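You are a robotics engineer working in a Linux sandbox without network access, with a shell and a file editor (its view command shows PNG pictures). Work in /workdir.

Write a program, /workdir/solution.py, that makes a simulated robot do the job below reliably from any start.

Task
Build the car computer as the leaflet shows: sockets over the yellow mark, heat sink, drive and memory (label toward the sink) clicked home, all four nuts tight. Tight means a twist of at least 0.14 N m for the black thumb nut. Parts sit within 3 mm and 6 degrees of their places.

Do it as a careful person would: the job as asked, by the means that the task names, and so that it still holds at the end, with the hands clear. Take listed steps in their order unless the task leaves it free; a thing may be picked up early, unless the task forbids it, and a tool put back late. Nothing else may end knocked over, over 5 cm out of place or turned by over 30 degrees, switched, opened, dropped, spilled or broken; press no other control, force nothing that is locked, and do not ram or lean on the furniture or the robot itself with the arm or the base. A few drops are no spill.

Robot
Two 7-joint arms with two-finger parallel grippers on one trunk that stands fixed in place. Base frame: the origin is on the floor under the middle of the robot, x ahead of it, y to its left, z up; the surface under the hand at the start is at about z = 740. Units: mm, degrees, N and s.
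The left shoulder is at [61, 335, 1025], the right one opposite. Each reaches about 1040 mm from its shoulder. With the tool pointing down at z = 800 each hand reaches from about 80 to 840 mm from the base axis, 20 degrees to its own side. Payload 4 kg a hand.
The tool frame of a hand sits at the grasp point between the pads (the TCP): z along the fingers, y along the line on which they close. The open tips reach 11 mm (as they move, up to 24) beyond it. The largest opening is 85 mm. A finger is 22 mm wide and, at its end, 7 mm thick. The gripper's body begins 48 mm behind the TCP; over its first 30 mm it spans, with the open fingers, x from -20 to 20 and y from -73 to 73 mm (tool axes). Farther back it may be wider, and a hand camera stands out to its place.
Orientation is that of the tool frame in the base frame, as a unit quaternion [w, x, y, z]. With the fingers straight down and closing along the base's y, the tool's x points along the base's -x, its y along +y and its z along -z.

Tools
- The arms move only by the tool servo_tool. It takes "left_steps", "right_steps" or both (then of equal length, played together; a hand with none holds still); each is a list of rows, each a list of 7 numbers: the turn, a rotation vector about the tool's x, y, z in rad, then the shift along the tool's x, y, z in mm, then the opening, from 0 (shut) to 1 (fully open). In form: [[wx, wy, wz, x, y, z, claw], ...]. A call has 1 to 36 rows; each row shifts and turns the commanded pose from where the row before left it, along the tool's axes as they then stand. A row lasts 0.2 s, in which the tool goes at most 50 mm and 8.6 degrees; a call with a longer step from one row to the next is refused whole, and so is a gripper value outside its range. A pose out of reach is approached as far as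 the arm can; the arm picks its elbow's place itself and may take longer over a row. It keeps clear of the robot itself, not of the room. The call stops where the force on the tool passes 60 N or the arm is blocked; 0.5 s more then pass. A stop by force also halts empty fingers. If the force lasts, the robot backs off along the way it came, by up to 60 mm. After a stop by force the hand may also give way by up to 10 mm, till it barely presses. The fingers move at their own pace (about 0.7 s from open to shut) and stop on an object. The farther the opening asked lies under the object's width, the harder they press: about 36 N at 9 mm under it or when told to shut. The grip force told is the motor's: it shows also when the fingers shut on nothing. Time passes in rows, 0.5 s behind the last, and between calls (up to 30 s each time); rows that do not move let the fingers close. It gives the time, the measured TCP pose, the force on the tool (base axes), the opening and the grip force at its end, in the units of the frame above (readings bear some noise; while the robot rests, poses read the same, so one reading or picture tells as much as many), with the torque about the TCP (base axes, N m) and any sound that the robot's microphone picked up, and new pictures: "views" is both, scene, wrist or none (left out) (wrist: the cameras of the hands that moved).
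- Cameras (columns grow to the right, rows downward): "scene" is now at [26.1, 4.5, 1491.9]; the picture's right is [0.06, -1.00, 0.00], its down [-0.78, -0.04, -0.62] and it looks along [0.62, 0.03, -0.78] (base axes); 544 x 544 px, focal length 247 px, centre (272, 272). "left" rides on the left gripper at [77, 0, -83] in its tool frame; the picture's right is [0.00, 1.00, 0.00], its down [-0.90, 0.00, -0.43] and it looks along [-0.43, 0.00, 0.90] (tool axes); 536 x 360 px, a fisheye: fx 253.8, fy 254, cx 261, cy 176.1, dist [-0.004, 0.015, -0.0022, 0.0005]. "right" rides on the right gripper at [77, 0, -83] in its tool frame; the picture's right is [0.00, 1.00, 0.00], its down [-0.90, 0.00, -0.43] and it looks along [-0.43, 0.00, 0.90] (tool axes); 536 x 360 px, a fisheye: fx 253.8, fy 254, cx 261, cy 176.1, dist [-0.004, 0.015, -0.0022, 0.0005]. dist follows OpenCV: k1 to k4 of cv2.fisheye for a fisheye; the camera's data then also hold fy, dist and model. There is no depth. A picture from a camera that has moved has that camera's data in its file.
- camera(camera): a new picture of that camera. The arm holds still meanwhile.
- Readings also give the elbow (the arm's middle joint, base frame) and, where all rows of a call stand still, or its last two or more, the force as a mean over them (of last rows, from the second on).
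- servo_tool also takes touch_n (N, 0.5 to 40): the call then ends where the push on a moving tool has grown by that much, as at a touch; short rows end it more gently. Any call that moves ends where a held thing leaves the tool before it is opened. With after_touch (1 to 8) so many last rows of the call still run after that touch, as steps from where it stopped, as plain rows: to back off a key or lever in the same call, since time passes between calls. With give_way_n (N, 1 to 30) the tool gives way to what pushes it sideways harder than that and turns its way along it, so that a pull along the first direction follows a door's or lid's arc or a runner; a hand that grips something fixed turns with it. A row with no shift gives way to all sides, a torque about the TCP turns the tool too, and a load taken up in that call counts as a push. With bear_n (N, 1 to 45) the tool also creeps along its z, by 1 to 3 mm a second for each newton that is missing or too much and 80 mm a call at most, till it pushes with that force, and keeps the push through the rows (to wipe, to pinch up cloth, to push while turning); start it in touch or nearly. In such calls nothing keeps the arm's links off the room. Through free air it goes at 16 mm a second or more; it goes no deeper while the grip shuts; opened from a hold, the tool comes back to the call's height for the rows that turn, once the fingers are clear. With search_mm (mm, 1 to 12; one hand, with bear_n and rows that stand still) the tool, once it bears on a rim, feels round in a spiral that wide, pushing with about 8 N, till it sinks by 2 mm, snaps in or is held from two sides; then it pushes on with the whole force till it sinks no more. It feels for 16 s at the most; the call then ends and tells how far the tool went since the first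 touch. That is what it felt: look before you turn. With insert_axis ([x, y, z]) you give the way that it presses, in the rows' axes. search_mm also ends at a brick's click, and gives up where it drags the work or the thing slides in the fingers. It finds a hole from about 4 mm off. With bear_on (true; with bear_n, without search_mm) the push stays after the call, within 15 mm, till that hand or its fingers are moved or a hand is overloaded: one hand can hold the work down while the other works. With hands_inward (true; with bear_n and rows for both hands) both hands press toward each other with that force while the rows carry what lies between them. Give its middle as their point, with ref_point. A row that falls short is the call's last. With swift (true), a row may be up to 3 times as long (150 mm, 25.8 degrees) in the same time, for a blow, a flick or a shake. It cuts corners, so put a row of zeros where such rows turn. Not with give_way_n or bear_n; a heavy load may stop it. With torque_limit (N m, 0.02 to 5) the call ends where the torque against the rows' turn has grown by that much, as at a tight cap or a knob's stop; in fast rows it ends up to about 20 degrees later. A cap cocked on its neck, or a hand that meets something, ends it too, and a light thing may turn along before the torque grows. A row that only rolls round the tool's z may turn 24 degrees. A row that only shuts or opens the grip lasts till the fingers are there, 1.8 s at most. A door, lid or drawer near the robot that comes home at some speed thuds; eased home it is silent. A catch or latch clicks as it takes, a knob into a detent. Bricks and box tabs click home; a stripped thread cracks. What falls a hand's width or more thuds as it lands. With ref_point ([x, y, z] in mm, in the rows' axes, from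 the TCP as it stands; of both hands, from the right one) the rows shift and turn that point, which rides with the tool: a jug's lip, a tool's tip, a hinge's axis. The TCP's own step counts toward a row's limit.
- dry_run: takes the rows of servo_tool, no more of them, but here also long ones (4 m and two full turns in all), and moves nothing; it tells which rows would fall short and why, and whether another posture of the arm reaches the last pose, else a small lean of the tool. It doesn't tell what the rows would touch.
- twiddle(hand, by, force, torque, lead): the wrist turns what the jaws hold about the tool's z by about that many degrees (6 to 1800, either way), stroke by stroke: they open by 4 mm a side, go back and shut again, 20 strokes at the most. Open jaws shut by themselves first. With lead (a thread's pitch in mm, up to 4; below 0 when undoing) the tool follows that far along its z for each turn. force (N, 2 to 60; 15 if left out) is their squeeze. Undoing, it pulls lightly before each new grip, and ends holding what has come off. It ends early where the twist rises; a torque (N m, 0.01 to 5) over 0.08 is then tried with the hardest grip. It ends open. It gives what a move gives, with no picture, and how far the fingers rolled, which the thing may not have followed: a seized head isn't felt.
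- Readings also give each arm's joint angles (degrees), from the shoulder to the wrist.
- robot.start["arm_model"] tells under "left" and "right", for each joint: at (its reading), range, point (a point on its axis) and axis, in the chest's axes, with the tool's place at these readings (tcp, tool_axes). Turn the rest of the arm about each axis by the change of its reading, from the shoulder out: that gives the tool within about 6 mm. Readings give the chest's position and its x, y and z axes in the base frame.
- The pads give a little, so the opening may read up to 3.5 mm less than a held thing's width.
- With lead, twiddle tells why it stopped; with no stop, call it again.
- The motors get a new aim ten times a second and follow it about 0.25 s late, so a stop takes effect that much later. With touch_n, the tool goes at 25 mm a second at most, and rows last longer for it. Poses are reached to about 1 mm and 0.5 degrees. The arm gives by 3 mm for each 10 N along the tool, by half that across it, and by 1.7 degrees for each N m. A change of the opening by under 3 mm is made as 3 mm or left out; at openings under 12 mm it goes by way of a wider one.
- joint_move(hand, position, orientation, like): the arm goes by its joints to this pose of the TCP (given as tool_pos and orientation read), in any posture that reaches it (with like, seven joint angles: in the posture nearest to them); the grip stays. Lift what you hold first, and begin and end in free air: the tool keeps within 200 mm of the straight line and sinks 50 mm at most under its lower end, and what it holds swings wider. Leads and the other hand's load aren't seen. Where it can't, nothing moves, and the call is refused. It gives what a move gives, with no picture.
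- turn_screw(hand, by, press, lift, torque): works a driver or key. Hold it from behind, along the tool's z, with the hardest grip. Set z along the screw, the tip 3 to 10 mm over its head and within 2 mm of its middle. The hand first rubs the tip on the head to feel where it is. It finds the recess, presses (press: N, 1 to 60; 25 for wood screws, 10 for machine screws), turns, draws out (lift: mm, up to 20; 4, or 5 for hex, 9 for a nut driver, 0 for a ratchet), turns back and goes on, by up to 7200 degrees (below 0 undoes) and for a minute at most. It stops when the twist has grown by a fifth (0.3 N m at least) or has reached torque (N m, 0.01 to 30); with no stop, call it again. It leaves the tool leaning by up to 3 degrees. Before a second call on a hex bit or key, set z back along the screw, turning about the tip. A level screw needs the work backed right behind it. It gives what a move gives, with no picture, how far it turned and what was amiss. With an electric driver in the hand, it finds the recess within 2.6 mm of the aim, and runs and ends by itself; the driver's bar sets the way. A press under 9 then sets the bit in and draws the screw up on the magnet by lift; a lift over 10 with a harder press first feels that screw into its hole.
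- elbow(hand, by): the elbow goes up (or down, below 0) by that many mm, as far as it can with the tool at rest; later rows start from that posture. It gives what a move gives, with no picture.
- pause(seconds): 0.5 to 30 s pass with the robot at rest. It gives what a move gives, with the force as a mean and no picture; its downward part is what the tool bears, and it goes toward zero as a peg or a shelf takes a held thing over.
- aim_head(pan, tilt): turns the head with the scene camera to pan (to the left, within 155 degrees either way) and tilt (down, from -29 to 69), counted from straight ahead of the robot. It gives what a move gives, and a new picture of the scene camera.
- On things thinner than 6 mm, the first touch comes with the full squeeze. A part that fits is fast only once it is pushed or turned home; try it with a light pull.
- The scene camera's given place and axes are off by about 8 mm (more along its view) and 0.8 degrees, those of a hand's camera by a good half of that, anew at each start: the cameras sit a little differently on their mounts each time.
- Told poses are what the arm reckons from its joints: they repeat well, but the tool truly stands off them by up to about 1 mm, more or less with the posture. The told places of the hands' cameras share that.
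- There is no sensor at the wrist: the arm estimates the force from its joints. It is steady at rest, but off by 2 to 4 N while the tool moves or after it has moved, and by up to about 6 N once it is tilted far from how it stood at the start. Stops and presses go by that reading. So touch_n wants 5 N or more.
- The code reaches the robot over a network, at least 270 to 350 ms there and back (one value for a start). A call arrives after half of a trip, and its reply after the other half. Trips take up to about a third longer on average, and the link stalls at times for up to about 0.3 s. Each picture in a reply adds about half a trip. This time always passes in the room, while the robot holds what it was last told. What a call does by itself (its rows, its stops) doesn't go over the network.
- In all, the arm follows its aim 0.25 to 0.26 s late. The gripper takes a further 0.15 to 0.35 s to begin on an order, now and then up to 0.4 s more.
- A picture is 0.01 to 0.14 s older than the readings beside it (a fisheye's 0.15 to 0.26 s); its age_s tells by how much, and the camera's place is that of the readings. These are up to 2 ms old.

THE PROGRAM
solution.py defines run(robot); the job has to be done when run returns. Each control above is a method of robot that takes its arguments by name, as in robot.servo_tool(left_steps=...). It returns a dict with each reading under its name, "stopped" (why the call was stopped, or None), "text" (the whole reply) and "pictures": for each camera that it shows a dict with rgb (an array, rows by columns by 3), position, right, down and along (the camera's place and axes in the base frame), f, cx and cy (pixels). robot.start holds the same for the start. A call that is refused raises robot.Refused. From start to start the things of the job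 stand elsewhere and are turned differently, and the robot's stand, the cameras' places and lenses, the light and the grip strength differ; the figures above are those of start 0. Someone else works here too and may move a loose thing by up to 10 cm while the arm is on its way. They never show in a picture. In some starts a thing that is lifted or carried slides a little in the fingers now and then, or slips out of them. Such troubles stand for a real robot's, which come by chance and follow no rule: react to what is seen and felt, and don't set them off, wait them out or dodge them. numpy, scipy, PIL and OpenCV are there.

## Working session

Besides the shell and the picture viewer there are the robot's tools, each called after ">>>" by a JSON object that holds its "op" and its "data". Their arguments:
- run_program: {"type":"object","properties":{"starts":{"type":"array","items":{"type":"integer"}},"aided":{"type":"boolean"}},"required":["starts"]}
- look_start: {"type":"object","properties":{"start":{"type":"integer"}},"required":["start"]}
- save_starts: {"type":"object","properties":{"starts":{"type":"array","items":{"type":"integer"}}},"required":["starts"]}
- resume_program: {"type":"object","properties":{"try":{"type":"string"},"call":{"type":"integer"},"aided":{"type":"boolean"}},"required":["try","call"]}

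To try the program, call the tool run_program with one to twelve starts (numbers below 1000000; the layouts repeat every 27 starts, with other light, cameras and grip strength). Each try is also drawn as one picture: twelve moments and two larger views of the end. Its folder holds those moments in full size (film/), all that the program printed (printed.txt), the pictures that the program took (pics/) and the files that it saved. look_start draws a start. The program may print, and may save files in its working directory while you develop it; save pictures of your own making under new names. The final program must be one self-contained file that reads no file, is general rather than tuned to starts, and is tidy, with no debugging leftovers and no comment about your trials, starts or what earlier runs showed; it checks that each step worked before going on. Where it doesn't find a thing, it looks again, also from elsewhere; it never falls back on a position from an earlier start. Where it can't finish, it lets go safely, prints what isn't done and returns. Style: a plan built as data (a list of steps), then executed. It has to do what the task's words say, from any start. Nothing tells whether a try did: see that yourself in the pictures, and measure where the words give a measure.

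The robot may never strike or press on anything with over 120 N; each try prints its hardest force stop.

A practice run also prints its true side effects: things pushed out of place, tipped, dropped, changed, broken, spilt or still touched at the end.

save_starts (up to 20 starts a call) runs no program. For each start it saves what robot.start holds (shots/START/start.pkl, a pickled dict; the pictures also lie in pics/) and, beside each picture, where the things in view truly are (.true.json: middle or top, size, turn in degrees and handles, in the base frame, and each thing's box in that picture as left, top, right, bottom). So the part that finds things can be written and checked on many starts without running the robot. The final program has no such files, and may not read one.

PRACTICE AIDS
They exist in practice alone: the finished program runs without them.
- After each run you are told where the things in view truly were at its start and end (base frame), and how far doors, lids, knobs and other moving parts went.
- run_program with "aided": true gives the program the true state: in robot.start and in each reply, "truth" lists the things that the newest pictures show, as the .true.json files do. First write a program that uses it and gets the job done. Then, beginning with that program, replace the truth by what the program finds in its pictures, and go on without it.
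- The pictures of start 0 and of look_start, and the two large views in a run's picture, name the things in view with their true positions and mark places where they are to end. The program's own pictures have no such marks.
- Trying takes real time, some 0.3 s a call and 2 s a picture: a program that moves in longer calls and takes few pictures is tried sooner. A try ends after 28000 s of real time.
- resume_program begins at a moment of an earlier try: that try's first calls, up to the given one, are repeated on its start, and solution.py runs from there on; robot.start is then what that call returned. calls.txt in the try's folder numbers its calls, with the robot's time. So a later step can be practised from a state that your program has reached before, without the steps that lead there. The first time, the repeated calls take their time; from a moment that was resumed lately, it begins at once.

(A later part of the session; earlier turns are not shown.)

```bash
cd /workdir; cat src/03_vision.py src/04_parts.py
```

```text
# ---------------------------------------------------------------- pictures and edge fitting

# The hand camera's nominal pose in the tool frame.
CAMERA_IN_TOOL = frame((77.0, 0.0, -82.5), spin((0, 1, 0), -25.5) @ spin(UP, 90))


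class Camera:
    """What is learnt about a hand camera: its mount's correction and how it renders grey."""

    def __init__(self):
        self.mount, self.correction = np.zeros(6), np.eye(4)
        self.grey = np.log([155.0, 148.0, 130.0])

    def remount(self, mount):
        self.mount, self.correction = np.array(mount), nudged(np.eye(4), mount)

    def balance(self, shots):
        """Takes the bright, nearly colourless pixels (the work board's) for grey."""
        logs = np.log(np.concatenate([shot.image[:200:3, 100:-100:3].reshape(-1, 3) for shot in shots]) + 4)
        logs = logs[logs[:, 1] > np.median(logs[:, 1]) - 0.2]
        for tolerance in (0.16, 0.08):
            offset = logs - self.grey
            neutral = np.abs(offset - offset[:, 1:2]).max(1) < tolerance
            if neutral.sum() > 500:
                self.grey = np.median(logs[neutral], axis=0)


class Shot:
    """A hand camera's picture."""

    def __init__(self, picture, camera, opening):
        u, _, vt = np.linalg.svd(np.array([picture["right"], picture["down"], picture["along"]]).T)
        self.told = frame(picture["position"], u @ vt)
        self.tool = self.told @ inverse(CAMERA_IN_TOOL)
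        self.camera = camera
        self.focus = np.array([picture["f"], picture["fy"]])
        self.centre = np.array([picture["cx"], picture["cy"]])
        self.lens = np.r_[picture["dist"][::-1], 1.0]
        self.image = cv2.GaussianBlur(np.asarray(picture["rgb"], np.float32), (0, 0), 0.6)
        self.covers = [(finger_solids(opening), self.tool)]

    @property
    def pose(self):
        return self.told @ self.camera.correction

    def pixels(self, local):
        """Where points given in the camera's frame show."""
        radius = np.maximum(np.hypot(local[..., 0], local[..., 1]), 1e-9)
        angle = np.arctan2(radius, local[..., 2])
        scale = angle * np.polyval(self.lens, angle * angle) / radius
        return local[..., :2] * scale[..., None] * self.focus + self.centre

    def project(self, points):
        return self.pixels(apply(inverse(self.pose), points))

    def rays(self, pixels):
        xy = (np.asarray(pixels, float) - self.centre) / self.focus
        radius = np.maximum(np.linalg.norm(xy, axis=-1, keepdims=True), 1e-9)
        angle = radius
        for _ in range(4):
            angle = radius / np.polyval(self.lens, angle * angle)
        return np.concatenate([xy / radius * np.sin(angle), np.cos(angle)], -1) @ self.pose[:3, :3].T

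    def on_level(self, pixels, z):
        """Where the rays of these pixels meet the level z."""
        rays, eye = self.rays(pixels), self.pose[:3, 3]
        return eye + rays * (z - eye[2]) / np.minimum(rays[..., 2:], -1e-3)

    def sees(self, points, covers=(), margin=2.0):
        """Which points lie in the picture and are not behind the gripper or another cover."""
        pixels = self.project(points)
        size = np.array(self.image.shape[1::-1])
        seen = ((pixels > 5) & (pixels < size - 6)).all(1) & (np.hypot(*(pixels - self.centre).T) < 255)
        for solids, pose in [*self.covers, *covers]:
            seen &= ~hidden(solids, pose, self.pose[:3, 3], points, margin)
        return seen


def sample(image, pixels):
    pixels = pixels.astype(np.float32)
    return cv2.remap(image, pixels[..., 0], pixels[..., 1], cv2.INTER_CUBIC, borderMode=cv2.BORDER_REPLICATE)


class Edges:
    """The picture's edges that lie nearest to a thing's outline at a guessed pose."""

    def __init__(self, shot, solids, pose, reach, covers=()):
        eye = shot.pose[:3, 3]
        pieces = [(*piece, np.tile(TINTS[solid.tint], (len(piece[0]), 1)))
                  for solid in solids if solid.tint for piece in solid.outline(apply(inverse(pose), eye))]
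        points, tangents, inward, tints = (np.concatenate(column) for column in zip(*pieces))
        world = apply(pose, points)
        keep = shot.sees(world, covers) & ~hidden(solids, pose, eye, world, -0.15)
        points, tangents, inward, tints = points[keep], tangents[keep], inward[keep], tints[keep]
        self.shot, self.expected = shot, len(points)
        self.points, self.pixels, self.normals = np.zeros((0, 3)), np.zeros((0, 2)), np.zeros((0, 2))
        if not len(points):
            return
        pixels = shot.project(world[keep])
        along = unit(shot.project(apply(pose, points + 0.1 * tangents)) - pixels)
        normals = along[:, ::-1] * (1, -1)
        normals *= np.sign(((shot.project(apply(pose, points + 0.1 * inward)) - pixels) * normals).sum(1))[:, None]
        offsets = np.arange(-reach - 2, reach + 2.01, 0.5)
        line = pixels[:, None] + offsets[:, None] * normals[:, None]
        colours = sum(sample(shot.image, line + k * along[:, None]) for k in (-0.8, 0, 0.8)) / 3
        slope = np.linalg.norm(colours[:, 4:-2] - colours[:, 2:-4], axis=2)
        logs = np.log(np.maximum(colours, 0) + 8)
        change = logs[:, 6:] - logs[:, :-6]
        score = np.where(tints.any(1)[:, None], (change * tints[:, None]).sum(2), np.abs(change).mean(2))
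        offsets = offsets[3:-3]
        peak = np.zeros(slope.shape, bool)
        peak[:, 1:-1] = (slope[:, 1:-1] >= slope[:, :-2]) & (slope[:, 1:-1] > slope[:, 2:])
        score = np.where(peak & (score > 0.07) & (slope > 2.5),
                         np.sqrt(np.abs(score) * slope) * np.exp(-0.5 * (offsets / (reach + 0.5)) ** 2), 0)
        rows = np.flatnonzero(score.max(1) > 0)
        best = score[rows].argmax(1)
        before, at, after = slope[rows, best - 1], slope[rows, best], slope[rows, best + 1]
        shift = offsets[best] + 0.25 * (before - after) / np.minimum(before - 2 * at + after, -1e-6)
        self.points, self.normals = points[rows], normals[rows]
        self.pixels = pixels[rows] + shift[:, None] * normals[rows]

    def misses(self, pose):
        """How many pixels the outline at this pose lies off each edge."""
        return ((self.shot.project(apply(pose, self.points)) - self.pixels) * self.normals).sum(1)


def solve(misses, start, prior, softness, rounds=3):
    """Robust Gauss-Newton: small misses(x) in pixels, against the pull of prior(x) in sigmas."""
    x, probes = np.array(start, float), np.eye(len(start)) * 1e-3
    for _ in range(rounds):
        miss, pull = misses(x), prior(x)
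        weight = 1 / (1 + (miss / softness) ** 2) / max(softness, 0.7) ** 2
        slopes = np.array([misses(x + probe) - miss for probe in probes]) / 1e-3
        pulls = np.array([prior(x + probe) - pull for probe in probes]) / 1e-3
        x -= np.linalg.solve((slopes * weight) @ slopes.T + pulls @ pulls.T + 1e-6 * np.eye(len(x)),
                             (slopes * weight) @ miss + pulls @ pull)
    return x


def fit(solids, guess, shots, slack, reaches=(6, 4, 2.5, 1.5, 1.5), covers=(), pivot=None, step=np.zeros(6)):
    """The pose that lays the solids' outlines on the pictures' edges, and the share that matches.

    slack: how far (mm and degrees) it may plausibly be off the guess, along and about the pivot frame's axes.
    """
    pivot = frame(apply(guess, corners_of(solids).mean(0))) if pivot is None else pivot
    local = inverse(pivot) @ guess
    for reach in reaches:
        edges = [Edges(shot, solids, nudged(pivot, step) @ local, reach, covers) for shot in shots]
        step = solve(lambda x: np.concatenate([e.misses(nudged(pivot, x) @ local) for e in edges]),
                     step, lambda x: x / slack, reach / 3)
    pose = nudged(pivot, step) @ local
    close = sum((np.abs(e.misses(pose)) < 0.9).sum() for e in edges)
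    return pose, close / max(sum(e.expected for e in edges), 25)


def fit_widely(solids, guess, shots, slack, covers=(), pivot=None, good=0.9):
    """As fit, but while the match is not good it starts afresh from other poses within the slack."""
    best = fit(solids, guess, shots, slack, (4, 2.5, 1.5, 1.5), covers, pivot)
    for step in np.random.default_rng(2).normal(0, 0.8, (16, 6)) * slack:
        if best[1] >= good:
            break
        other = fit(solids, guess, shots, slack, (4, 2.5, 1.5, 1.5), covers, pivot, step)
        if other[1] > best[1] + 0.03:
            best = other
    return best


def calibrate(things, shots):
    """Refines a camera's mount together with the (solids, pose) pairs that its shots show."""
    camera, poses = shots[0].camera, [pose for _, pose in things]
    slack = np.r_[4, 4, 4, 0.5, 0.5, 0.5, np.full(6 * len(poses), 50.0)]
    for reach in (12, 9, 6, 4, 3, 2, 1.5, 1.5):
        edges = [[Edges(shot, solids, pose, reach) for shot in shots] for (solids, _), pose in zip(things, poses)]

        def misses(x):
            camera.remount(x[:6])
            return np.concatenate([e.misses(nudged(pose, step))
                                   for pose, step, seen in zip(poses, x[6:].reshape(-1, 6), edges) for e in seen])

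        x = solve(misses, np.r_[camera.mount, np.zeros(6 * len(poses))], lambda x: x / slack, reach / 3)
        share = (np.abs(misses(x)) < 0.9).sum() / max(sum(e.expected for seen in edges for e in seen), 25)
        poses = [nudged(pose, step) for pose, step in zip(poses, x[6:].reshape(-1, 6))]
    return poses, share


# ---------------------------------------------------------------- the kit

TABLE = 740.0
FINGERS_DOWN = np.diag([-1.0, 1.0, -1.0])


def inside(solids, count, shell=0.0):
    """Evenly scattered points in the solids or, with shell, in a layer that far round them."""
    corners = corners_of(solids)
    points = np.random.default_rng(1).uniform(corners.min(0) - 2 * shell, corners.max(0) + 2 * shell, (20000, 3))
    depth = np.min([solid.distance(points) for solid in solids], axis=0)
    return points[(depth > shell) & (depth < 2 * shell) if shell else depth <= 0][:count]


def turns(tilts, yaws=(0,), ways=range(0, 360, 30)):
    """Rotations by each yaw, then over by each tilt in each direction."""
    return [spin(spin(UP, way)[:, 0], tilt) @ spin(UP, yaw)
            for tilt in tilts for way in (ways if tilt % 180 else (0,)) for yaw in yaws]


class Grasp:
    """A tool pose in a part's frame whose pads, closing across `width`, pinch the point `at`.

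    The tips reach `bite` beyond that point or, where `floor` is given, down to that height.
    """

    def __init__(self, at, width, yaw, pitch, floor=None, bite=None, aside=0.0, cost=0.0):
        turn = spin(UP, yaw) @ FINGERS_DOWN @ spin((0, 1, 0), pitch)
        if floor is not None:
            bite = (at[2] - floor - 11 * abs(turn[2, 0])) / -turn[2, 2]
        self.pose = frame(at + turn @ (aside, 0, bite - tip_reach(width)), turn)
        self.pinch = frame(at, turn)
        self.width, self.cost = width, cost


def top_grasps(at, width, yaws, pitches, floors, asides=(0,)):
    """Grasps from above; the upright, central one down to the first floor is liked best."""
    return [Grasp(at, width, yaw, pitch, floor, None, aside, abs(pitch) + 2 * abs(floor - floors[0]) + abs(aside))
            for yaw in yaws for pitch in sorted({*pitches, *np.negative(pitches)}) for floor in floors for aside in asides]


def tipping_grasps(at, width, pitches, bites):
    """Slanting grasps across a part's x, for turning it over."""
    return [Grasp(at, width, 90, sign * pitch, bite=bite, aside=aside, cost=4 * (bites[0] - bite) + abs(aside))
            for pitch in pitches for sign in (1, -1) for bite in bites for aside in (0, 3, -3)]


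class Kind(Body):
    """A sort of thing: its shape, where it shows which colour, how it may rest and be grasped.

    patches: (solid, colour, weight) with the main colour first. rests: (rotations, heights over the table).
    twins: the moves that leave it the same. tipping: further grasps, only for putting it down again.
    """

    def __init__(self, name, solids, patches, rests, grasps=(), tipping=(), twins=(np.eye(4),), count=1):
        super().__init__(solids)
        self.name, self.grasps, self.tipping, self.twins, self.count = name, grasps, tipping, np.array(twins), count
        self.least_width = 0.4 * grasps[0].width if grasps else 0
        main = patches[0][0].corners()
        self.middle = main.mean(0)
        self.size = np.linalg.norm(main - self.middle, axis=1).max()
        self.marks = patches[1:]
        self.patches = [(inside([solid], 48), colour, weight) for solid, colour, weight in patches]
        self.shell = inside([patches[0][0]], 2000, 3 + self.size / 60)
        self.rests = [self.resting(turn, (0, 0, TABLE + height))
                      for rotations, heights in rests for turn in rotations for height in heights]

    def resting(self, turn, spot):
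        """The pose with this rotation whose middle is over the spot and whose lowest point is at its height."""
        return frame(spot - np.r_[(turn @ self.middle)[:2], (self.points @ turn[2]).min()], turn)


def spins(step):
    return [flat(0, 0, 0, yaw) for yaw in range(0, 360, step)]


# Plates and board: origin amid the holes on the top face, sockets and yellow mark toward -x.
STUDS = [(44.0, 54.0), (44.0, -54.0), (-44.0, 54.0), (-44.0, -54.0)]
STUD_TOP = 68.0
ALL_ROUND, HALF_ROUND, QUARTER_ROUND = range(0, 360, 10), range(0, 180, 10), range(0, 90, 15)

CARD_HOLDER, DRIVE_HOLDER = Box((-50, 205, 0), (-30, 285, 6)), Box((-110, 225, 0), (-90, 265, 7.3))
WORK = Kind("work board",
            [Box((-140, -300, -12), (140, 300, -0.1)), Box((-140, -300, 0), (140, 300, 0), "any"),
             CARD_HOLDER, DRIVE_HOLDER, Box((11, 136, 0), (119, 264, 10)), Box((7, -270, 0), (123, -130, 10)),
             *[Rod(-35, -125 - 45 * k, 2, 0, 12, "brass") for k in range(4)]],
            [(Box((-140, -300, -2), (140, 300, 2)), "grey", 1)],
            [(turns([0], range(-30, 31, 2)), [0])])
BASE = Kind("base plate",
            [Box((-68, -80, -6), (68, 80, 0), "dark"), Box((-67, -14.5, 0), (-55.6, 36, 0), "brass"),
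             *[Rod(x, y, 4.8, 0, 10) for x, y in STUDS], *[Rod(x, y, 4.8, 10, 10, "brass") for x, y in STUDS],
             *[Rod(x, y, 2.1, 10, STUD_TOP, "any") for x, y in STUDS]],
            [(Box((-68, -80, -2), (68, 80, 2)), "slate", 1), (Box((-66, -13, -1), (-57, 35, 1)), "brass", 0.5)],
            [(turns([0], ALL_ROUND), [0, 12]), (turns([7], ALL_ROUND, range(0, 360, 90)), [0])],
            [grasp for x, y in STUDS
             for grasp in top_grasps((x, y, 34), 4, [heading((x, y)) + 90, heading((x, y)) - 90], [0, 15], [16, 24])])
BOARD = Kind("main board",
             [Box((-54, -64, -1.6), (54, 64, 0)), Box((-54.1, -64.1, 0), (54.1, 64.1, 0), "green"),
              *[Rod(x, y, 2.9, 0, 0, "not green") for x, y in STUDS],
              Box((-23, -7, 0), (23, 39, 6), "dark"), Box((36, -37, 0), (44, 37, 7.5), "light"),
              Box((-4.9, -43.9, 0), (4.9, -22.1, 9), "red"), Box((-54.7, -6, 0), (-36.3, 28, 16.3), "any")],
             [(Box((-54, -64, -2), (54, 64, 2)), "green", 1.2), (Box((-4, -43, 2), (4, -23, 8)), "red", 0.4)],
             [(turns([0], ALL_ROUND), [0, 12, 22, 28])],
             top_grasps((0, 16, 4), 46, [0, 180], [0, 6, 12, 18], [1.3]))
PLATE = Kind("top plate",
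             [Box((-57.6, -70, -3), (57.6, 70, 0), "any"), *[Rod(x, y, 2.4, 0, 0, "dark") for x, y in STUDS],
              Box((-23.9, -23.9, 0), (23.9, 23.9, 13), "dark")],
             [(Box((-24, -24, 0), (24, 24, 13)), "dark", 1.2)],
             [(turns([0], HALF_ROUND), [0, 12, 22])],
             top_grasps((0, 0, 8), 49, [0, 90, 180, 270], [0, 8, 16, 24], [2]), twins=spins(180))

# Small parts: origin amid the lower end. Card and drive are thin along x, the card's label toward -x.
SINK = Kind("heat sink",
            [Box((-19.9, -19.9, 0), (19.9, 19.9, 26), "dark blue")],
            [(Box((-20, -20, 0), (20, 20, 26)), "blue", 1)],
            [(turns([0], QUARTER_ROUND), [0, 12]), (turns([17, 33], QUARTER_ROUND, range(0, 360, 90)), [0])],
            top_grasps((0, 0, 18), 40, [90, 270], [0, 12], [8, 13]),
            tipping_grasps((0, 0, 17), 40, [15, 30, 45], [7, 3]), spins(90))
CARD = Kind("memory card",
            [Box((-0.5, -33.8, 0), (0.5, 33.8, 30), "dark blue"), Box((-1.6, -31, 8), (1.6, 31, 26)),
             Box((-1.9, -23.1, 11.2), (-1.62, 23.1, 24.2), "light")],
            [(Box((-1.5, -34, 6), (1.5, 34, 30)), "dark", 1.5)],
            [(turns([0], ALL_ROUND), [13])],
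            top_grasps((0, 0, 23), 3, [90, 270], [0, 12], [18]))
DRIVE = Kind("flash drive",
             [Box((-3.8, -12.2, 7), (3.8, 12.2, 35), "red"), Box((-2.2, -6, 0), (2.2, 6, 7)),
              *[Box((x, -10, 14.2), (x + 0.28, 10, 30.2), "light") for x in (-4.1, 3.82)]],
             [(Box((-4, -12, 7), (4, 12, 35)), "red", 1.3)],
             [(turns([0], range(-90, 90, 10)), [13])],
             top_grasps((0, 0, 27), 8, [90, 270], [0, 12], [19]))
SPACER = Kind("spacer",
              [Rod(0, 0, 5.9, 0, 45, "brass"), Rod(0, 0, 2.6, 45, 45, "dark")],
              [(Rod(0, 0, 5, 0, 45), "brass", 1)],
              [(turns([0]) + turns([90], ways=range(0, 180, 12)), [0, 12]), (turns([72]), [0])],
              top_grasps((0, 0, 36), 12, [90], [0, 15], [27, 33], [0, 4, -4]),
              tipping_grasps((0, 0, 35), 12, [30, 45, 60, 75, 90], [4, 2, 1, 0, -1]),
              [twin @ flip for twin in spins(15) for flip in (np.eye(4), frame((0, 0, 45), spin((1, 0, 0), 180)))], 4)
NUT = Kind("thumb nut",
           [Rod(0, 0, 10.8, 4.5, 15, "dark"), Rod(0, 0, 5.9, 0, 4.5, "brass"), Rod(0, 0, 2.6, 15, 15, "dark")],
           [(Rod(0, 0, 10.5, 4.5, 15), "dark", 1), (Rod(0, 0, 5.5, 0, 4), "brass", 0.2)],
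           [(turns([0, 90, 180]), [0, 12]), (turns([40, 140], ways=range(0, 360, 45)), [0])],
           top_grasps((0, 0, 10), 22, [90], [0], [4, 7], [0, 4, -4]),
           [*tipping_grasps((0, 0, 10), 22, range(15, 91, 15), [6, 4, 3, 2, 1]),
            *tipping_grasps((0, 0, 6.5), 22, range(105, 180, 15), [6, 4, 3, 2, 1])], spins(10), 4)
```

```bash
cd /workdir; cat src/05_search.py src/06_arm.py
```

```text
# ---------------------------------------------------------------- finding things

def ramp(values, none, full):
    return np.clip((values - none) / (full - none), 0, 1)


def colour_maps(shot):
    """How surely each pixel has each colour."""
    logs = np.log(shot.image + 4) - shot.camera.grey.astype(np.float32)
    level, red, blue = logs[..., 1], logs[..., 0] - logs[..., 1], logs[..., 2] - logs[..., 1]
    plain = ramp(blue, -0.33, -0.2) * ramp(red, -0.3, -0.18) * ramp(red, 0.4, 0.28)
    neutral = ramp(np.maximum(np.abs(red), np.abs(blue)), 0.2, 0.1)
    return {
        "brass": ramp(blue, -0.5, -0.8) * ramp(red, -0.1, 0.05),
        "green": ramp(red, -0.08, -0.25) * ramp(blue, 0.1, -0.05),
        "blue": np.maximum(ramp(blue - red, 0.1, 0.45) * ramp(blue, -0.05, 0.15), 0.6 * ramp(level, -1.5, -2) * plain),
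        "red": ramp(red, 0.5, 0.8) * ramp(blue, -0.7, -0.45),
        "dark": ramp(level, -0.4, -0.95) * plain,
        "slate": ramp(level, -0.25, -0.5) * neutral,
        "grey": ramp(level, -0.7, -0.4) * neutral,
        "wood": ramp(np.abs(red - 0.27), 0.2, 0.12) * ramp(np.abs(blue + 0.37), 0.27, 0.17),
    }


def open_view(shot):
    """Which pixels show the room rather than the gripper or the lens's rim."""
    height, width = shot.image.shape[:2]
    pixels = np.stack(np.meshgrid(np.arange(2, width, 4), np.arange(2, height, 4)), -1).reshape(-1, 2)
    seen = shot.sees(shot.pose[:3, 3] + 200 * shot.rays(pixels), margin=3).reshape(height // 4, -1)
    return cv2.resize(seen.astype(np.float32), (width, height), interpolation=cv2.INTER_NEAREST)


class Votes:
    """For a grid of points over the table, the share of the shots that see each colour there."""

    STEP, RISE, LEVELS = 2.5, 4.0, 15

    def __init__(self, shots, low, high, lift=0.0):
        self.shots, self.low, self.lift = shots, np.array([*low, TABLE + lift + 0.5]), lift
        self.steps = np.array([self.STEP, self.STEP, self.RISE])
        self.shape = (*np.ceil((np.array(high) - low) / self.STEP).astype(int), self.LEVELS)
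        self.views, self.colours = np.zeros(self.shape, np.float32), {}
        for shot in shots:
            first, last = (np.clip(self.cell(shot.pose[:3, 3] + r)[:2], 0, self.shape[:2]) for r in (-330, 330))
            if (last <= first).any():
                continue
            window = np.s_[first[0]:last[0], first[1]:last[1]]
            ground = self.place(np.stack(np.mgrid[(*window, slice(1))], -1))[:, :, 0]
            pixels = np.stack([shot.project(ground + level * self.RISE * UP).astype(np.float32)
                               for level in range(self.LEVELS)], 2).reshape(len(ground), -1, 2)
            usable = open_view(shot)

            def gather(values):
                return cv2.remap(values * usable, pixels, None, cv2.INTER_LINEAR).reshape(*ground.shape[:2], -1)

            self.views[window] += gather(1)
            for colour, values in colour_maps(shot).items():
                self.colours.setdefault(colour, np.zeros(self.shape, np.float32))[window] += gather(values)
        for values in self.colours.values():
            values /= np.maximum(self.views, 1.5)

    def cell(self, points):
        return np.round((points - self.low) / self.steps).astype(int)

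    def place(self, cells):
        return self.low + cells * self.steps

    def at(self, colour, points):
        cells = np.clip(self.cell(points), 0, np.array(self.shape) - 1)
        return (self.colours[colour] if colour else self.views)[cells[..., 0], cells[..., 1], cells[..., 2]]

    def explain(self, thing):
        """Takes out the votes that a known thing accounts for."""
        corners = thing.points
        first, last = np.clip(self.cell(np.array([corners.min(0) - 12, corners.max(0) + 15])), 0, self.shape)
        window = tuple(slice(a, b) for a, b in zip(first, last))
        points = apply(inverse(thing.pose), self.place(np.stack(np.mgrid[window], -1)))
        shape, points = points.shape[:3], points.reshape(-1, 3)
        outside = (thing.kind.distance(points) > 2.5).reshape(shape)
        for values in self.colours.values():
            values[window] *= outside
        for solid, colour, _ in thing.kind.marks:
            self.colours[colour][window] *= (solid.distance(points) > 10).reshape(shape)

    def template(self, kind, rest):
        """The (points, colour, weight) whose votes add up to the score of a pose."""
        patches = [(apply(rest, points), colour, weight) for points, colour, weight in kind.patches]
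        body, shell = patches[0][0][:, 2], apply(rest, kind.shell)
        shell = shell[(shell[:, 2] > body.min()) & (shell[:, 2] < body.max())][:64]
        return [*patches, (shell, patches[0][1], -1)]

    def score(self, kind, pose):
        return sum(weight * self.at(colour, points).mean() for points, colour, weight in self.template(kind, pose))

    def search(self, kind, least, allowed=None):
        """Yields, best first, the places where the kind's colours show, each as poses sorted by their score."""
        stride = 1 + int(kind.size / 70)
        density = cv2.blur(self.colours[kind.patches[0][1]].max(2), (int(kind.size / 3),) * 2)
        cells = stride * np.argwhere(density[::stride, ::stride] > 0.25)
        if allowed:
            cells = cells[allowed(self.low[:2] + self.STEP * cells)]
        if not len(cells):
            return
        pad = int(kind.size / self.STEP) + 10
        padded = {colour: np.pad(self.colours[colour], ((pad, pad), (pad, pad), (0, 0)))
                  for _, colour, _ in kind.patches}
        strides = np.array([(self.shape[1] + 2 * pad) * self.LEVELS, self.LEVELS, 1])
        origins = (cells + pad) @ strides[:2]
        scores = np.zeros((len(kind.rests), len(cells)), np.float32)
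        for score, rest in zip(scores, kind.rests):
            for points, colour, weight in self.template(kind, rest):
                offsets = np.round((points - (0, 0, self.low[2] - self.lift)) / self.steps).astype(int)
                offsets[:, 2] = np.clip(offsets[:, 2], 0, self.LEVELS - 1)
                score += weight * padded[colour].take(origins + (offsets @ strides)[:, None]).mean(0)
        places = np.c_[self.low[:2] + self.STEP * cells, np.full(len(cells), self.lift)]
        while scores.max() > least:
            away = np.linalg.norm(places - places[scores.max(0).argmax()], axis=1)
            near = np.flatnonzero(away < 8 + kind.size / 10)
            best = near[scores[:, near].argmax(1)]
            order = np.argsort(-scores[np.arange(len(best)), best])
            yield [shifted(kind.rests[k], places[best[k]]) for k in order]
            scores[:, away < 0.8 * kind.size + 5] = 0


class Thing:
    def __init__(self, kind, pose, match=0.0):
        self.kind, self.pose, self.match, self.fitted = kind, pose, match, False

    @property
    def middle(self):
        return apply(self.pose, self.kind.middle)

    @property
    def points(self):
        return apply(self.pose, self.kind.points)

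    def distance(self, points):
        return self.kind.distance(apply(inverse(self.pose), points))


def covers_of(things):
    return [(thing.kind.solids, thing.pose) for thing in things]


def best_shots(shots, point, count):
    seeing = [shot for shot in shots if shot.sees(np.array([point]))[0]]
    return sorted(seeing, key=lambda shot: np.linalg.norm(shot.pose[:3, 3] - point))[:count]


def lies_flat(pose):
    return np.abs(pose[2, :3]).max() > 0.9995 or abs(pose[2, 2]) < 0.03


def resting_slack(pose):
    """How far a thing may be off a resting pose: little in height and tilt where it lies flat."""
    return (3, 3, 0.3, 0.3, 0.3, 8) if lies_flat(pose) else (3, 3, 3, 7, 7, 8)


def plausible(kind, pose, others):
    """Whether a thing at this pose neither floats nor lies inside another."""
    body, points = apply(pose, kind.patches[0][0]), apply(pose, kind.points)
    if any((other.distance(body) < -0.5).mean() > 0.2 for other in others):
        return False
    return points[:, 2].min() < TABLE + 4 or any(other.distance(points).min() < 4 for other in others)


def recognise(kind, guesses, votes, others):
    """Of the guessed poses, the one whose outline and colours best match the pictures; or None."""
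    middle = apply(guesses[0], kind.middle)
    shots = best_shots(votes.shots, middle, 3 if kind.size < 45 else 5)
    others = [other for other in others if other.distance(np.array([middle]))[0] < kind.size + 30]
    guesses = [guess for guess in guesses[:60] if kind is BASE or plausible(kind, guess, others)]
    if not shots or not guesses:
        return None

    def judged(pose, share):
        points = apply(pose, kind.points)
        sunk = max([TABLE - points[:, 2].min(), *(-other.distance(points).min() for other in others)])
        doubt = 0.05 * np.clip(sunk - 2, 0, 4) + 0.06 * (not lies_flat(pose))
        return Thing(kind, pose, share + 0.5 * votes.score(kind, pose) - doubt)

    covers, level = covers_of(others), [guess for guess in guesses[8:] if abs(guess[2, 2]) > 0.999][:4]
    trials = [(Thing(kind, guess), resting_slack(guess)) for guess in guesses[:10] + level]
    for reaches, keep in (((6, 4, 2) if kind.size < 100 else (14, 10, 6, 4, 2), 4), ((3, 2, 1.5), 1)):
        trials = [(judged(*fit(kind.solids, thing.pose, shots, slack, reaches, covers)), slack)
                  for thing, slack in trials]
        trials = sorted(trials, key=lambda trial: -trial[0].match)[:keep]
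    best, slack = trials[0]
    if kind.size < 45 and best.match > 0.5:
        other = judged(*fit_widely(kind.solids, best.pose, shots, slack, covers, good=0.85))
        best = other if other.match > best.match else best
    return best


# ---------------------------------------------------------------- arms

ROOF = TABLE + 108  # a hand or load above this height clears all that is on the bench
STIFFNESS = 1.5  # N/mm
ELBOW_RADIUS = 78
HAND_BALLS = np.array([(0, 0, -309, 68), (70, 0, -94, 72), (0, 0, -45, 85)])  # round wrist, camera and fingers


class Trouble(Exception):
    """Something did not go as it should."""


class Blocked(Trouble):
    """A hand could not get to where it was sent."""


def tool_pose(at, yaw, lean=(0, 0, 0)):
    """Fingers down, turned by yaw (0: camera toward the robot), then leant by a rotation vector."""
    return frame(at, rotation(lean) @ spin(UP, yaw) @ FINGERS_DOWN)


def backed(tool, distance):
    return shifted(tool, -distance * tool[:3, 2])


def view_pose(target, distance, yaw, pitch, roll):
    """A tool pose from which the camera sees the target just above the fingers."""
    tool = tool_pose((0, 0, 0), yaw) @ frame(turn=spin((1, 0, 0), roll) @ spin((0, 1, 0), pitch))
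    return shifted(tool, target - apply(tool @ CAMERA_IN_TOOL, distance * unit((0, -0.14, 1))))


class Walls:
    """Planes that the arms keep off, each given by a point and the direction away from it."""

    def __init__(self, points, normals):
        self.normals = unit(normals)
        self.offsets = (self.normals * points).sum(1)

    def clearance(self, points):
        return (points @ self.normals.T - self.offsets).min(-1)


class Linkage:
    """An arm's joints. The robot turns them as little as it can, so its postures can be foreseen."""

    def __init__(self, model, chest):
        self.points, self.axes = np.add(model["point"], chest), np.array(model["axis"])
        self.at, self.limits = np.array(model["at"]), np.array(model["range"])[:, 1]
        self.tool = frame(np.add(model["tcp"], chest), np.transpose(model["tool_axes"]))

    def chain(self, angles):
        """The joints' places, the tool's pose and how each joint moves it (in radians and 300 mm)."""
        moved, points, axes = np.eye(4), [], []
        for point, axis, change in zip(self.points, self.axes, angles - self.at):
            points.append(apply(moved, point))
            axes.append(moved[:3, :3] @ axis)
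            turn = spin(axis, change)
            moved = moved @ frame(point - turn @ point, turn)
        tool = moved @ self.tool
        return np.array(points), tool, np.c_[np.cross(axes, tool[:3, 3] - points) / 300, axes].T

    def toward(self, angles, goal):
        for share in (0.5, 1, 1):
            _, tool, slopes = self.chain(angles)
            miss = np.r_[np.degrees(goal[:3, 3] - tool[:3, 3]) / 300, rotation_vector(goal[:3, :3] @ tool[:3, :3].T)]
            angles = angles + share * slopes.T @ np.linalg.solve(slopes @ slopes.T + 1e-4 * np.eye(6), miss)
        return angles

    def swings(self, angles):
        """Runs of postures, each a small step from the last, that swing the elbow while the tool stays put."""
        _, tool, slopes = self.chain(angles)
        free, runs = np.linalg.svd(slopes)[2][-1], [[]]
        for way in (free, -free):
            run, posture = [], angles
            for _ in range(9):
                posture = self.toward(posture + 28 * way, tool)
                if (np.abs(posture) > self.limits - 2)[::2].any() or (np.abs(posture) > self.limits).any():
                    break
                run = [*run, posture]
                runs.append(run)
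                onward = np.linalg.svd(self.chain(posture)[2])[2][-1]
                way = onward * np.sign(onward @ way)
        return runs


class Arm:
    def __init__(self, robot, name, readings):
        self.robot, self.name, self.readings = robot, name, readings
        self.linkage = Linkage(robot.start["arm_model"][name], robot.start["chest position"])
        joints = self.linkage.points
        self.shoulder, self.hand = joints[1], math.dist(self.linkage.tool[:3, 3], joints[5])
        self.upper, self.fore = math.dist(joints[1], joints[3]), math.dist(joints[3], joints[5])
        self.side = 1 if name == "left" else -1
        outward = np.array([[0, self.side, 0]])
        self.walls = Walls(self.shoulder + 180 * outward, -outward)  # assumed until the bench has been seen
        self.camera, self.bias = Camera(), np.zeros(3)
        self.claw, self.clicked = 85.0, False
        self.load, self.width = None, 0.0
        self.held = self.gripped = np.eye(4)  # the load's pose in the tool's frame: as last seen, and as taken
        self.aim = self.pose  # the pose last commanded, from which the next rows count

    def read(self, key):
        return np.array(self.readings[f"{self.name}_{key}"], float)

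    @property
    def opening(self):
        return float(self.read("grip_width"))

    @property
    def pose(self):
        w, x, y, z = self.read("orientation")
        return frame(self.read("tool_pos") + self.bias, Rotation.from_quat([x, y, z, w]).as_matrix())

    def call(self, control, **arguments):
        try:
            reply = getattr(self.robot, control)(**arguments)
        except self.robot.Refused as refusal:
            raise Blocked(f"the robot refused a move: {refusal}") from None
        self.readings.update(reply)
        stopped = reply.get("stopped") or ""
        if control != "camera" and ("now the measured one" in stopped or control != "servo_tool"):
            self.aim = self.pose
        self.clicked |= any(line.startswith("heard") and ("snap" in line or "click" in line)
                            for line in reply["text"].splitlines())
        if self.load:
            self.load.pose = self.pose @ self.held
            if self.opening < 0.6 * self.width or "left the tool" in stopped:
                thing, self.load = self.load, None
                thing.pose = thing.kind.resting(np.eye(3), (*thing.middle[:2], TABLE))
                raise Trouble(f"the {thing.kind.name} slipped out of the fingers")
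        return reply

    # ---- what is within reach

    def wrist(self, tools):
        """Where the wrist is, seen from the shoulder, for one tool pose or an array of them."""
        return tools[..., :3, 3] - self.hand * tools[..., :3, 2] - self.shoulder

    def spare(self, tools):
        return self.upper + self.fore - np.linalg.norm(self.wrist(tools), axis=-1)

    def bearing(self, tools):
        wrist = self.wrist(tools)
        return np.degrees(np.arctan2(wrist[..., 1], wrist[..., 0]))

    def roll(self, tools):
        """The tool's yaw, counted from the middle of the wrist's range."""
        yaw = np.arctan2(-tools[..., 1, 0] - tools[..., 0, 1], tools[..., 1, 1] - tools[..., 0, 0])
        return wrap(np.degrees(yaw) - self.bearing(tools) - 180)

    def off_walls(self, tools):
        return np.all([self.walls.clearance(tools[..., :3, :] @ (*ball[:3], 1)) > ball[3] for ball in HAND_BALLS], 0)

    def strain(self, tools):
        """How awkward each tool pose is with the elbow up; infinite where it is out of reach."""
        wrist, spare = self.wrist(tools), np.minimum(self.spare(tools), self.spare(tools + frame(40 * UP) - np.eye(4)))
        span, bearing = np.linalg.norm(wrist, axis=-1), np.radians(self.bearing(tools))
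        dip = np.arccos(wrist[..., 2] / span) + np.arccos(
            np.clip((span ** 2 + self.fore ** 2 - self.upper ** 2) / (2 * span * self.fore), -1, 1))
        forearm = np.stack([np.sin(dip) * np.cos(bearing), np.sin(dip) * np.sin(bearing), np.cos(dip)], -1)
        bend = np.degrees(np.arccos(np.clip((forearm * tools[..., :3, 2]).sum(-1), -1, 1)))
        lean = np.degrees(np.arccos(np.clip(-tools[..., 2, 2], -1, 1)))
        roll = np.abs(self.roll(tools))
        cost = 0.03 * roll + 0.3 * lean + 0.4 * sum(np.maximum(0, excess) for excess in (
            45 - spare, roll - 110, bend - 95, 20 - bend, 380 - span))
        on_side = self.side * (self.shoulder + wrist)[..., 1] > -170
        possible = (spare > 6) & (span > 300) & (roll < 155) & (bend < 110) & (lean < 66) & on_side
        return np.where(possible & self.off_walls(tools) & self.off_walls(tools @ frame(-50 * UP)), cost, np.inf)

    def within_reach(self, tool, spare=5):
        """The pose, drawn toward the shoulder as far as it has to be."""
        for _ in range(150):
            if self.spare(tool) >= spare:
                return tool
            tool = shifted(tool, -2 * unit(self.wrist(tool) * (1, 1, 0)))
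        raise Blocked(f"a place lies far out of the {self.name} arm's reach")

    def lowest(self, tool):
        """The height of the lowest point of the hand and its load."""
        points = hand_body(round(self.claw)).points
        if self.load:
            points = np.r_[points, apply(self.held, self.load.kind.points)]
        return apply(tool, points)[:, 2].min()

    # ---- minding the elbow

    def foresee(self, angles, path):
        """Along a path: the room between elbow and walls, and how uneasy the posture is (above 1: too much)."""
        rooms, uneases = [], []
        for pose in path:
            angles = self.linkage.toward(angles, self.within_reach(pose, 12))
            elbow, wrist = self.linkage.chain(angles)[0][[3, 5]] - self.shoulder
            across = unit(np.cross(UP, wrist))
            swivel = math.degrees(math.atan2(abs(elbow @ across), elbow @ np.cross(unit(wrist), across)))
            rooms.append(self.walls.clearance(self.shoulder + elbow) - ELBOW_RADIUS)
            uneases.append(max(swivel / 45, 1.5 - rooms[-1] / 40, 1.1 + (abs(angles) - self.linkage.limits).max() / 40))
        return np.array(rooms), np.array(uneases)

    def swing_elbow(self, path):
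        """Takes up, with the tool at rest, the posture from which the path is easiest."""
        angles = self.read("joint angles")

        def cost(run):
            excess = np.maximum(self.foresee([angles, *run][-1], path)[1] - 0.7, 0)
            return np.average(excess ** 2, weights=0.9 ** np.arange(len(path))) + 0.002 * len(run)

        place = {"position": self.read("tool_pos").tolist(), "orientation": self.read("orientation").tolist()}
        for posture in min(self.linkage.swings(angles), key=cost):
            self.call("joint_move", hand=self.name, like=posture.tolist(), **place)

    def fly(self, *goals, speed):
        """Moves by way of high goals, halting up there to swing the elbow aside where that is needed."""
        path, done = [self.aim, *self.path(goals, speed, 8)], 0
        high = [k for k, pose in enumerate(path) if self.lowest(pose) > ROOF - 5]
        for halt in [*high[:-1:5], *high[-1:], len(path) - 1]:
            rooms, uneases = self.foresee(self.read("joint angles"), path[done:])
            if uneases.max() <= 1:
                halt = len(path) - 1
            if rooms[:halt + 1 - done].min() < min(rooms[0], 5):
                raise Blocked(f"the {self.name} elbow would meet a wall")
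            if halt > done:
                self.glide(path[done + 1:halt + 1])
            done = halt
            if done == len(path) - 1:
                return
            self.swing_elbow(path[done:])

    # ---- moving

    def path(self, goals, speed, turn):
        """Poses along straight runs through the goals, turning the way round which keeps off the wrist's stop."""
        path, last = [], self.aim
        for goal in goals:
            yaw0, yaw1 = (self.bearing(pose) + 180 + self.roll(pose) for pose in (last, goal))
            lean0, lean1 = (rotation_vector(swing(-UP, pose[:3, 2])) for pose in (last, goal))
            if gap(last, goal)[1] < 10:
                yaw1 = yaw0 + wrap(yaw1 - yaw0)
            start, way = last[:3, 3], goal[:3, 3] - last[:3, 3]
            angle = abs(yaw1 - yaw0) + np.linalg.norm(lean1 - lean0)
            count = max(1, math.ceil(max(np.linalg.norm(way) / speed, angle / turn)))
            path += [tool_pose(start + share * way, yaw0 + share * (yaw1 - yaw0), lean0 + share * (lean1 - lean0))
                     for share in np.arange(1, count + 1) / count]
            last = path[-1]
            if np.linalg.norm(way) > 20:
                path.append(last)
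        return path

    def play(self, path, **options):
        """Sends the tool through the poses, one to a row, and tells why it was stopped, if it was."""
        for first in range(0, len(path), 36):
            rows = []
            for pose in path[first:first + 36]:
                step, self.aim = inverse(self.aim) @ pose, pose
                rows.append(np.r_[np.radians(rotation_vector(step[:3, :3])), step[:3, 3], self.claw / 85].tolist())
            stopped = self.call("servo_tool", **{f"{self.name}_steps": rows}, views="none", **options)["stopped"]
            if stopped:
                return stopped
        return None

    def glide(self, path):
        """Follows a path through free air; where the tool ends up corrects what is known of its aim."""
        stopped = self.play(path)
        distance, angle = gap(self.aim, self.pose)
        offset = inverse(self.aim) @ self.pose
        share = 1.0 if stopped or distance > 1.8 or angle > 1.2 else 0.3
        self.aim = nudged(self.aim, share * np.r_[offset[:3, 3], rotation_vector(offset[:3, :3])])
        if stopped:
            raise Blocked(f"the {self.name} arm was {stopped}")

    def move(self, *goals, speed, turn=8.0):
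        self.glide(self.path(goals, speed, turn))

    def settle(self, goal):
        """Moves to a nearby pose, and again if it is missed."""
        for _ in range(3):
            self.move(goal, speed=15)
            if gap(goal, self.pose)[0] < 0.9:
                return
        if gap(goal, self.pose)[0] > 3:
            raise Blocked(f"the {self.name} arm fell short")

    def feel(self, goal, speed, force=9):
        """Goes toward the goal till it is there or something holds it up; tells how far it is left short."""
        way = unit(goal[:3, 3] - self.aim[:3, 3])
        left = np.inf
        for _ in range(6):
            stopped = self.play(self.path([goal], speed, 3), touch_n=force)
            left, before = (goal[:3, 3] - self.pose[:3, 3]) @ way, left
            if stopped:
                self.aim = shifted(goal, -left * way)
            if not stopped or before - left < 1 or left < 1:
                break
        return left

    def press(self, force, **options):
        """Bears straight down with this force, which leaves the aim below the tool by what the arm gives."""
        self.play([self.aim] * 5, bear_n=force, insert_axis=(-self.pose[2, :3]).tolist(), **options)
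        over = self.pose if options else self.aim
        self.aim = raised(over, self.pose[2, 3] - over[2, 3] - max(self.read("ft_force")[2], 0) / STIFFNESS)

    def grip(self, opening):
        self.claw = float(min(opening, 85))
        self.play([self.aim])
        return self.opening

    def look(self):
        shot = Shot(self.call("camera", camera=self.name)["pictures"][self.name], self.camera, self.opening)
        drift = shot.tool[:3, 3] - self.pose[:3, 3]
        self.bias, self.aim = self.bias + drift, shifted(self.aim, drift)
        if self.load:
            self.load.pose = shot.tool @ self.held
        return shot
```

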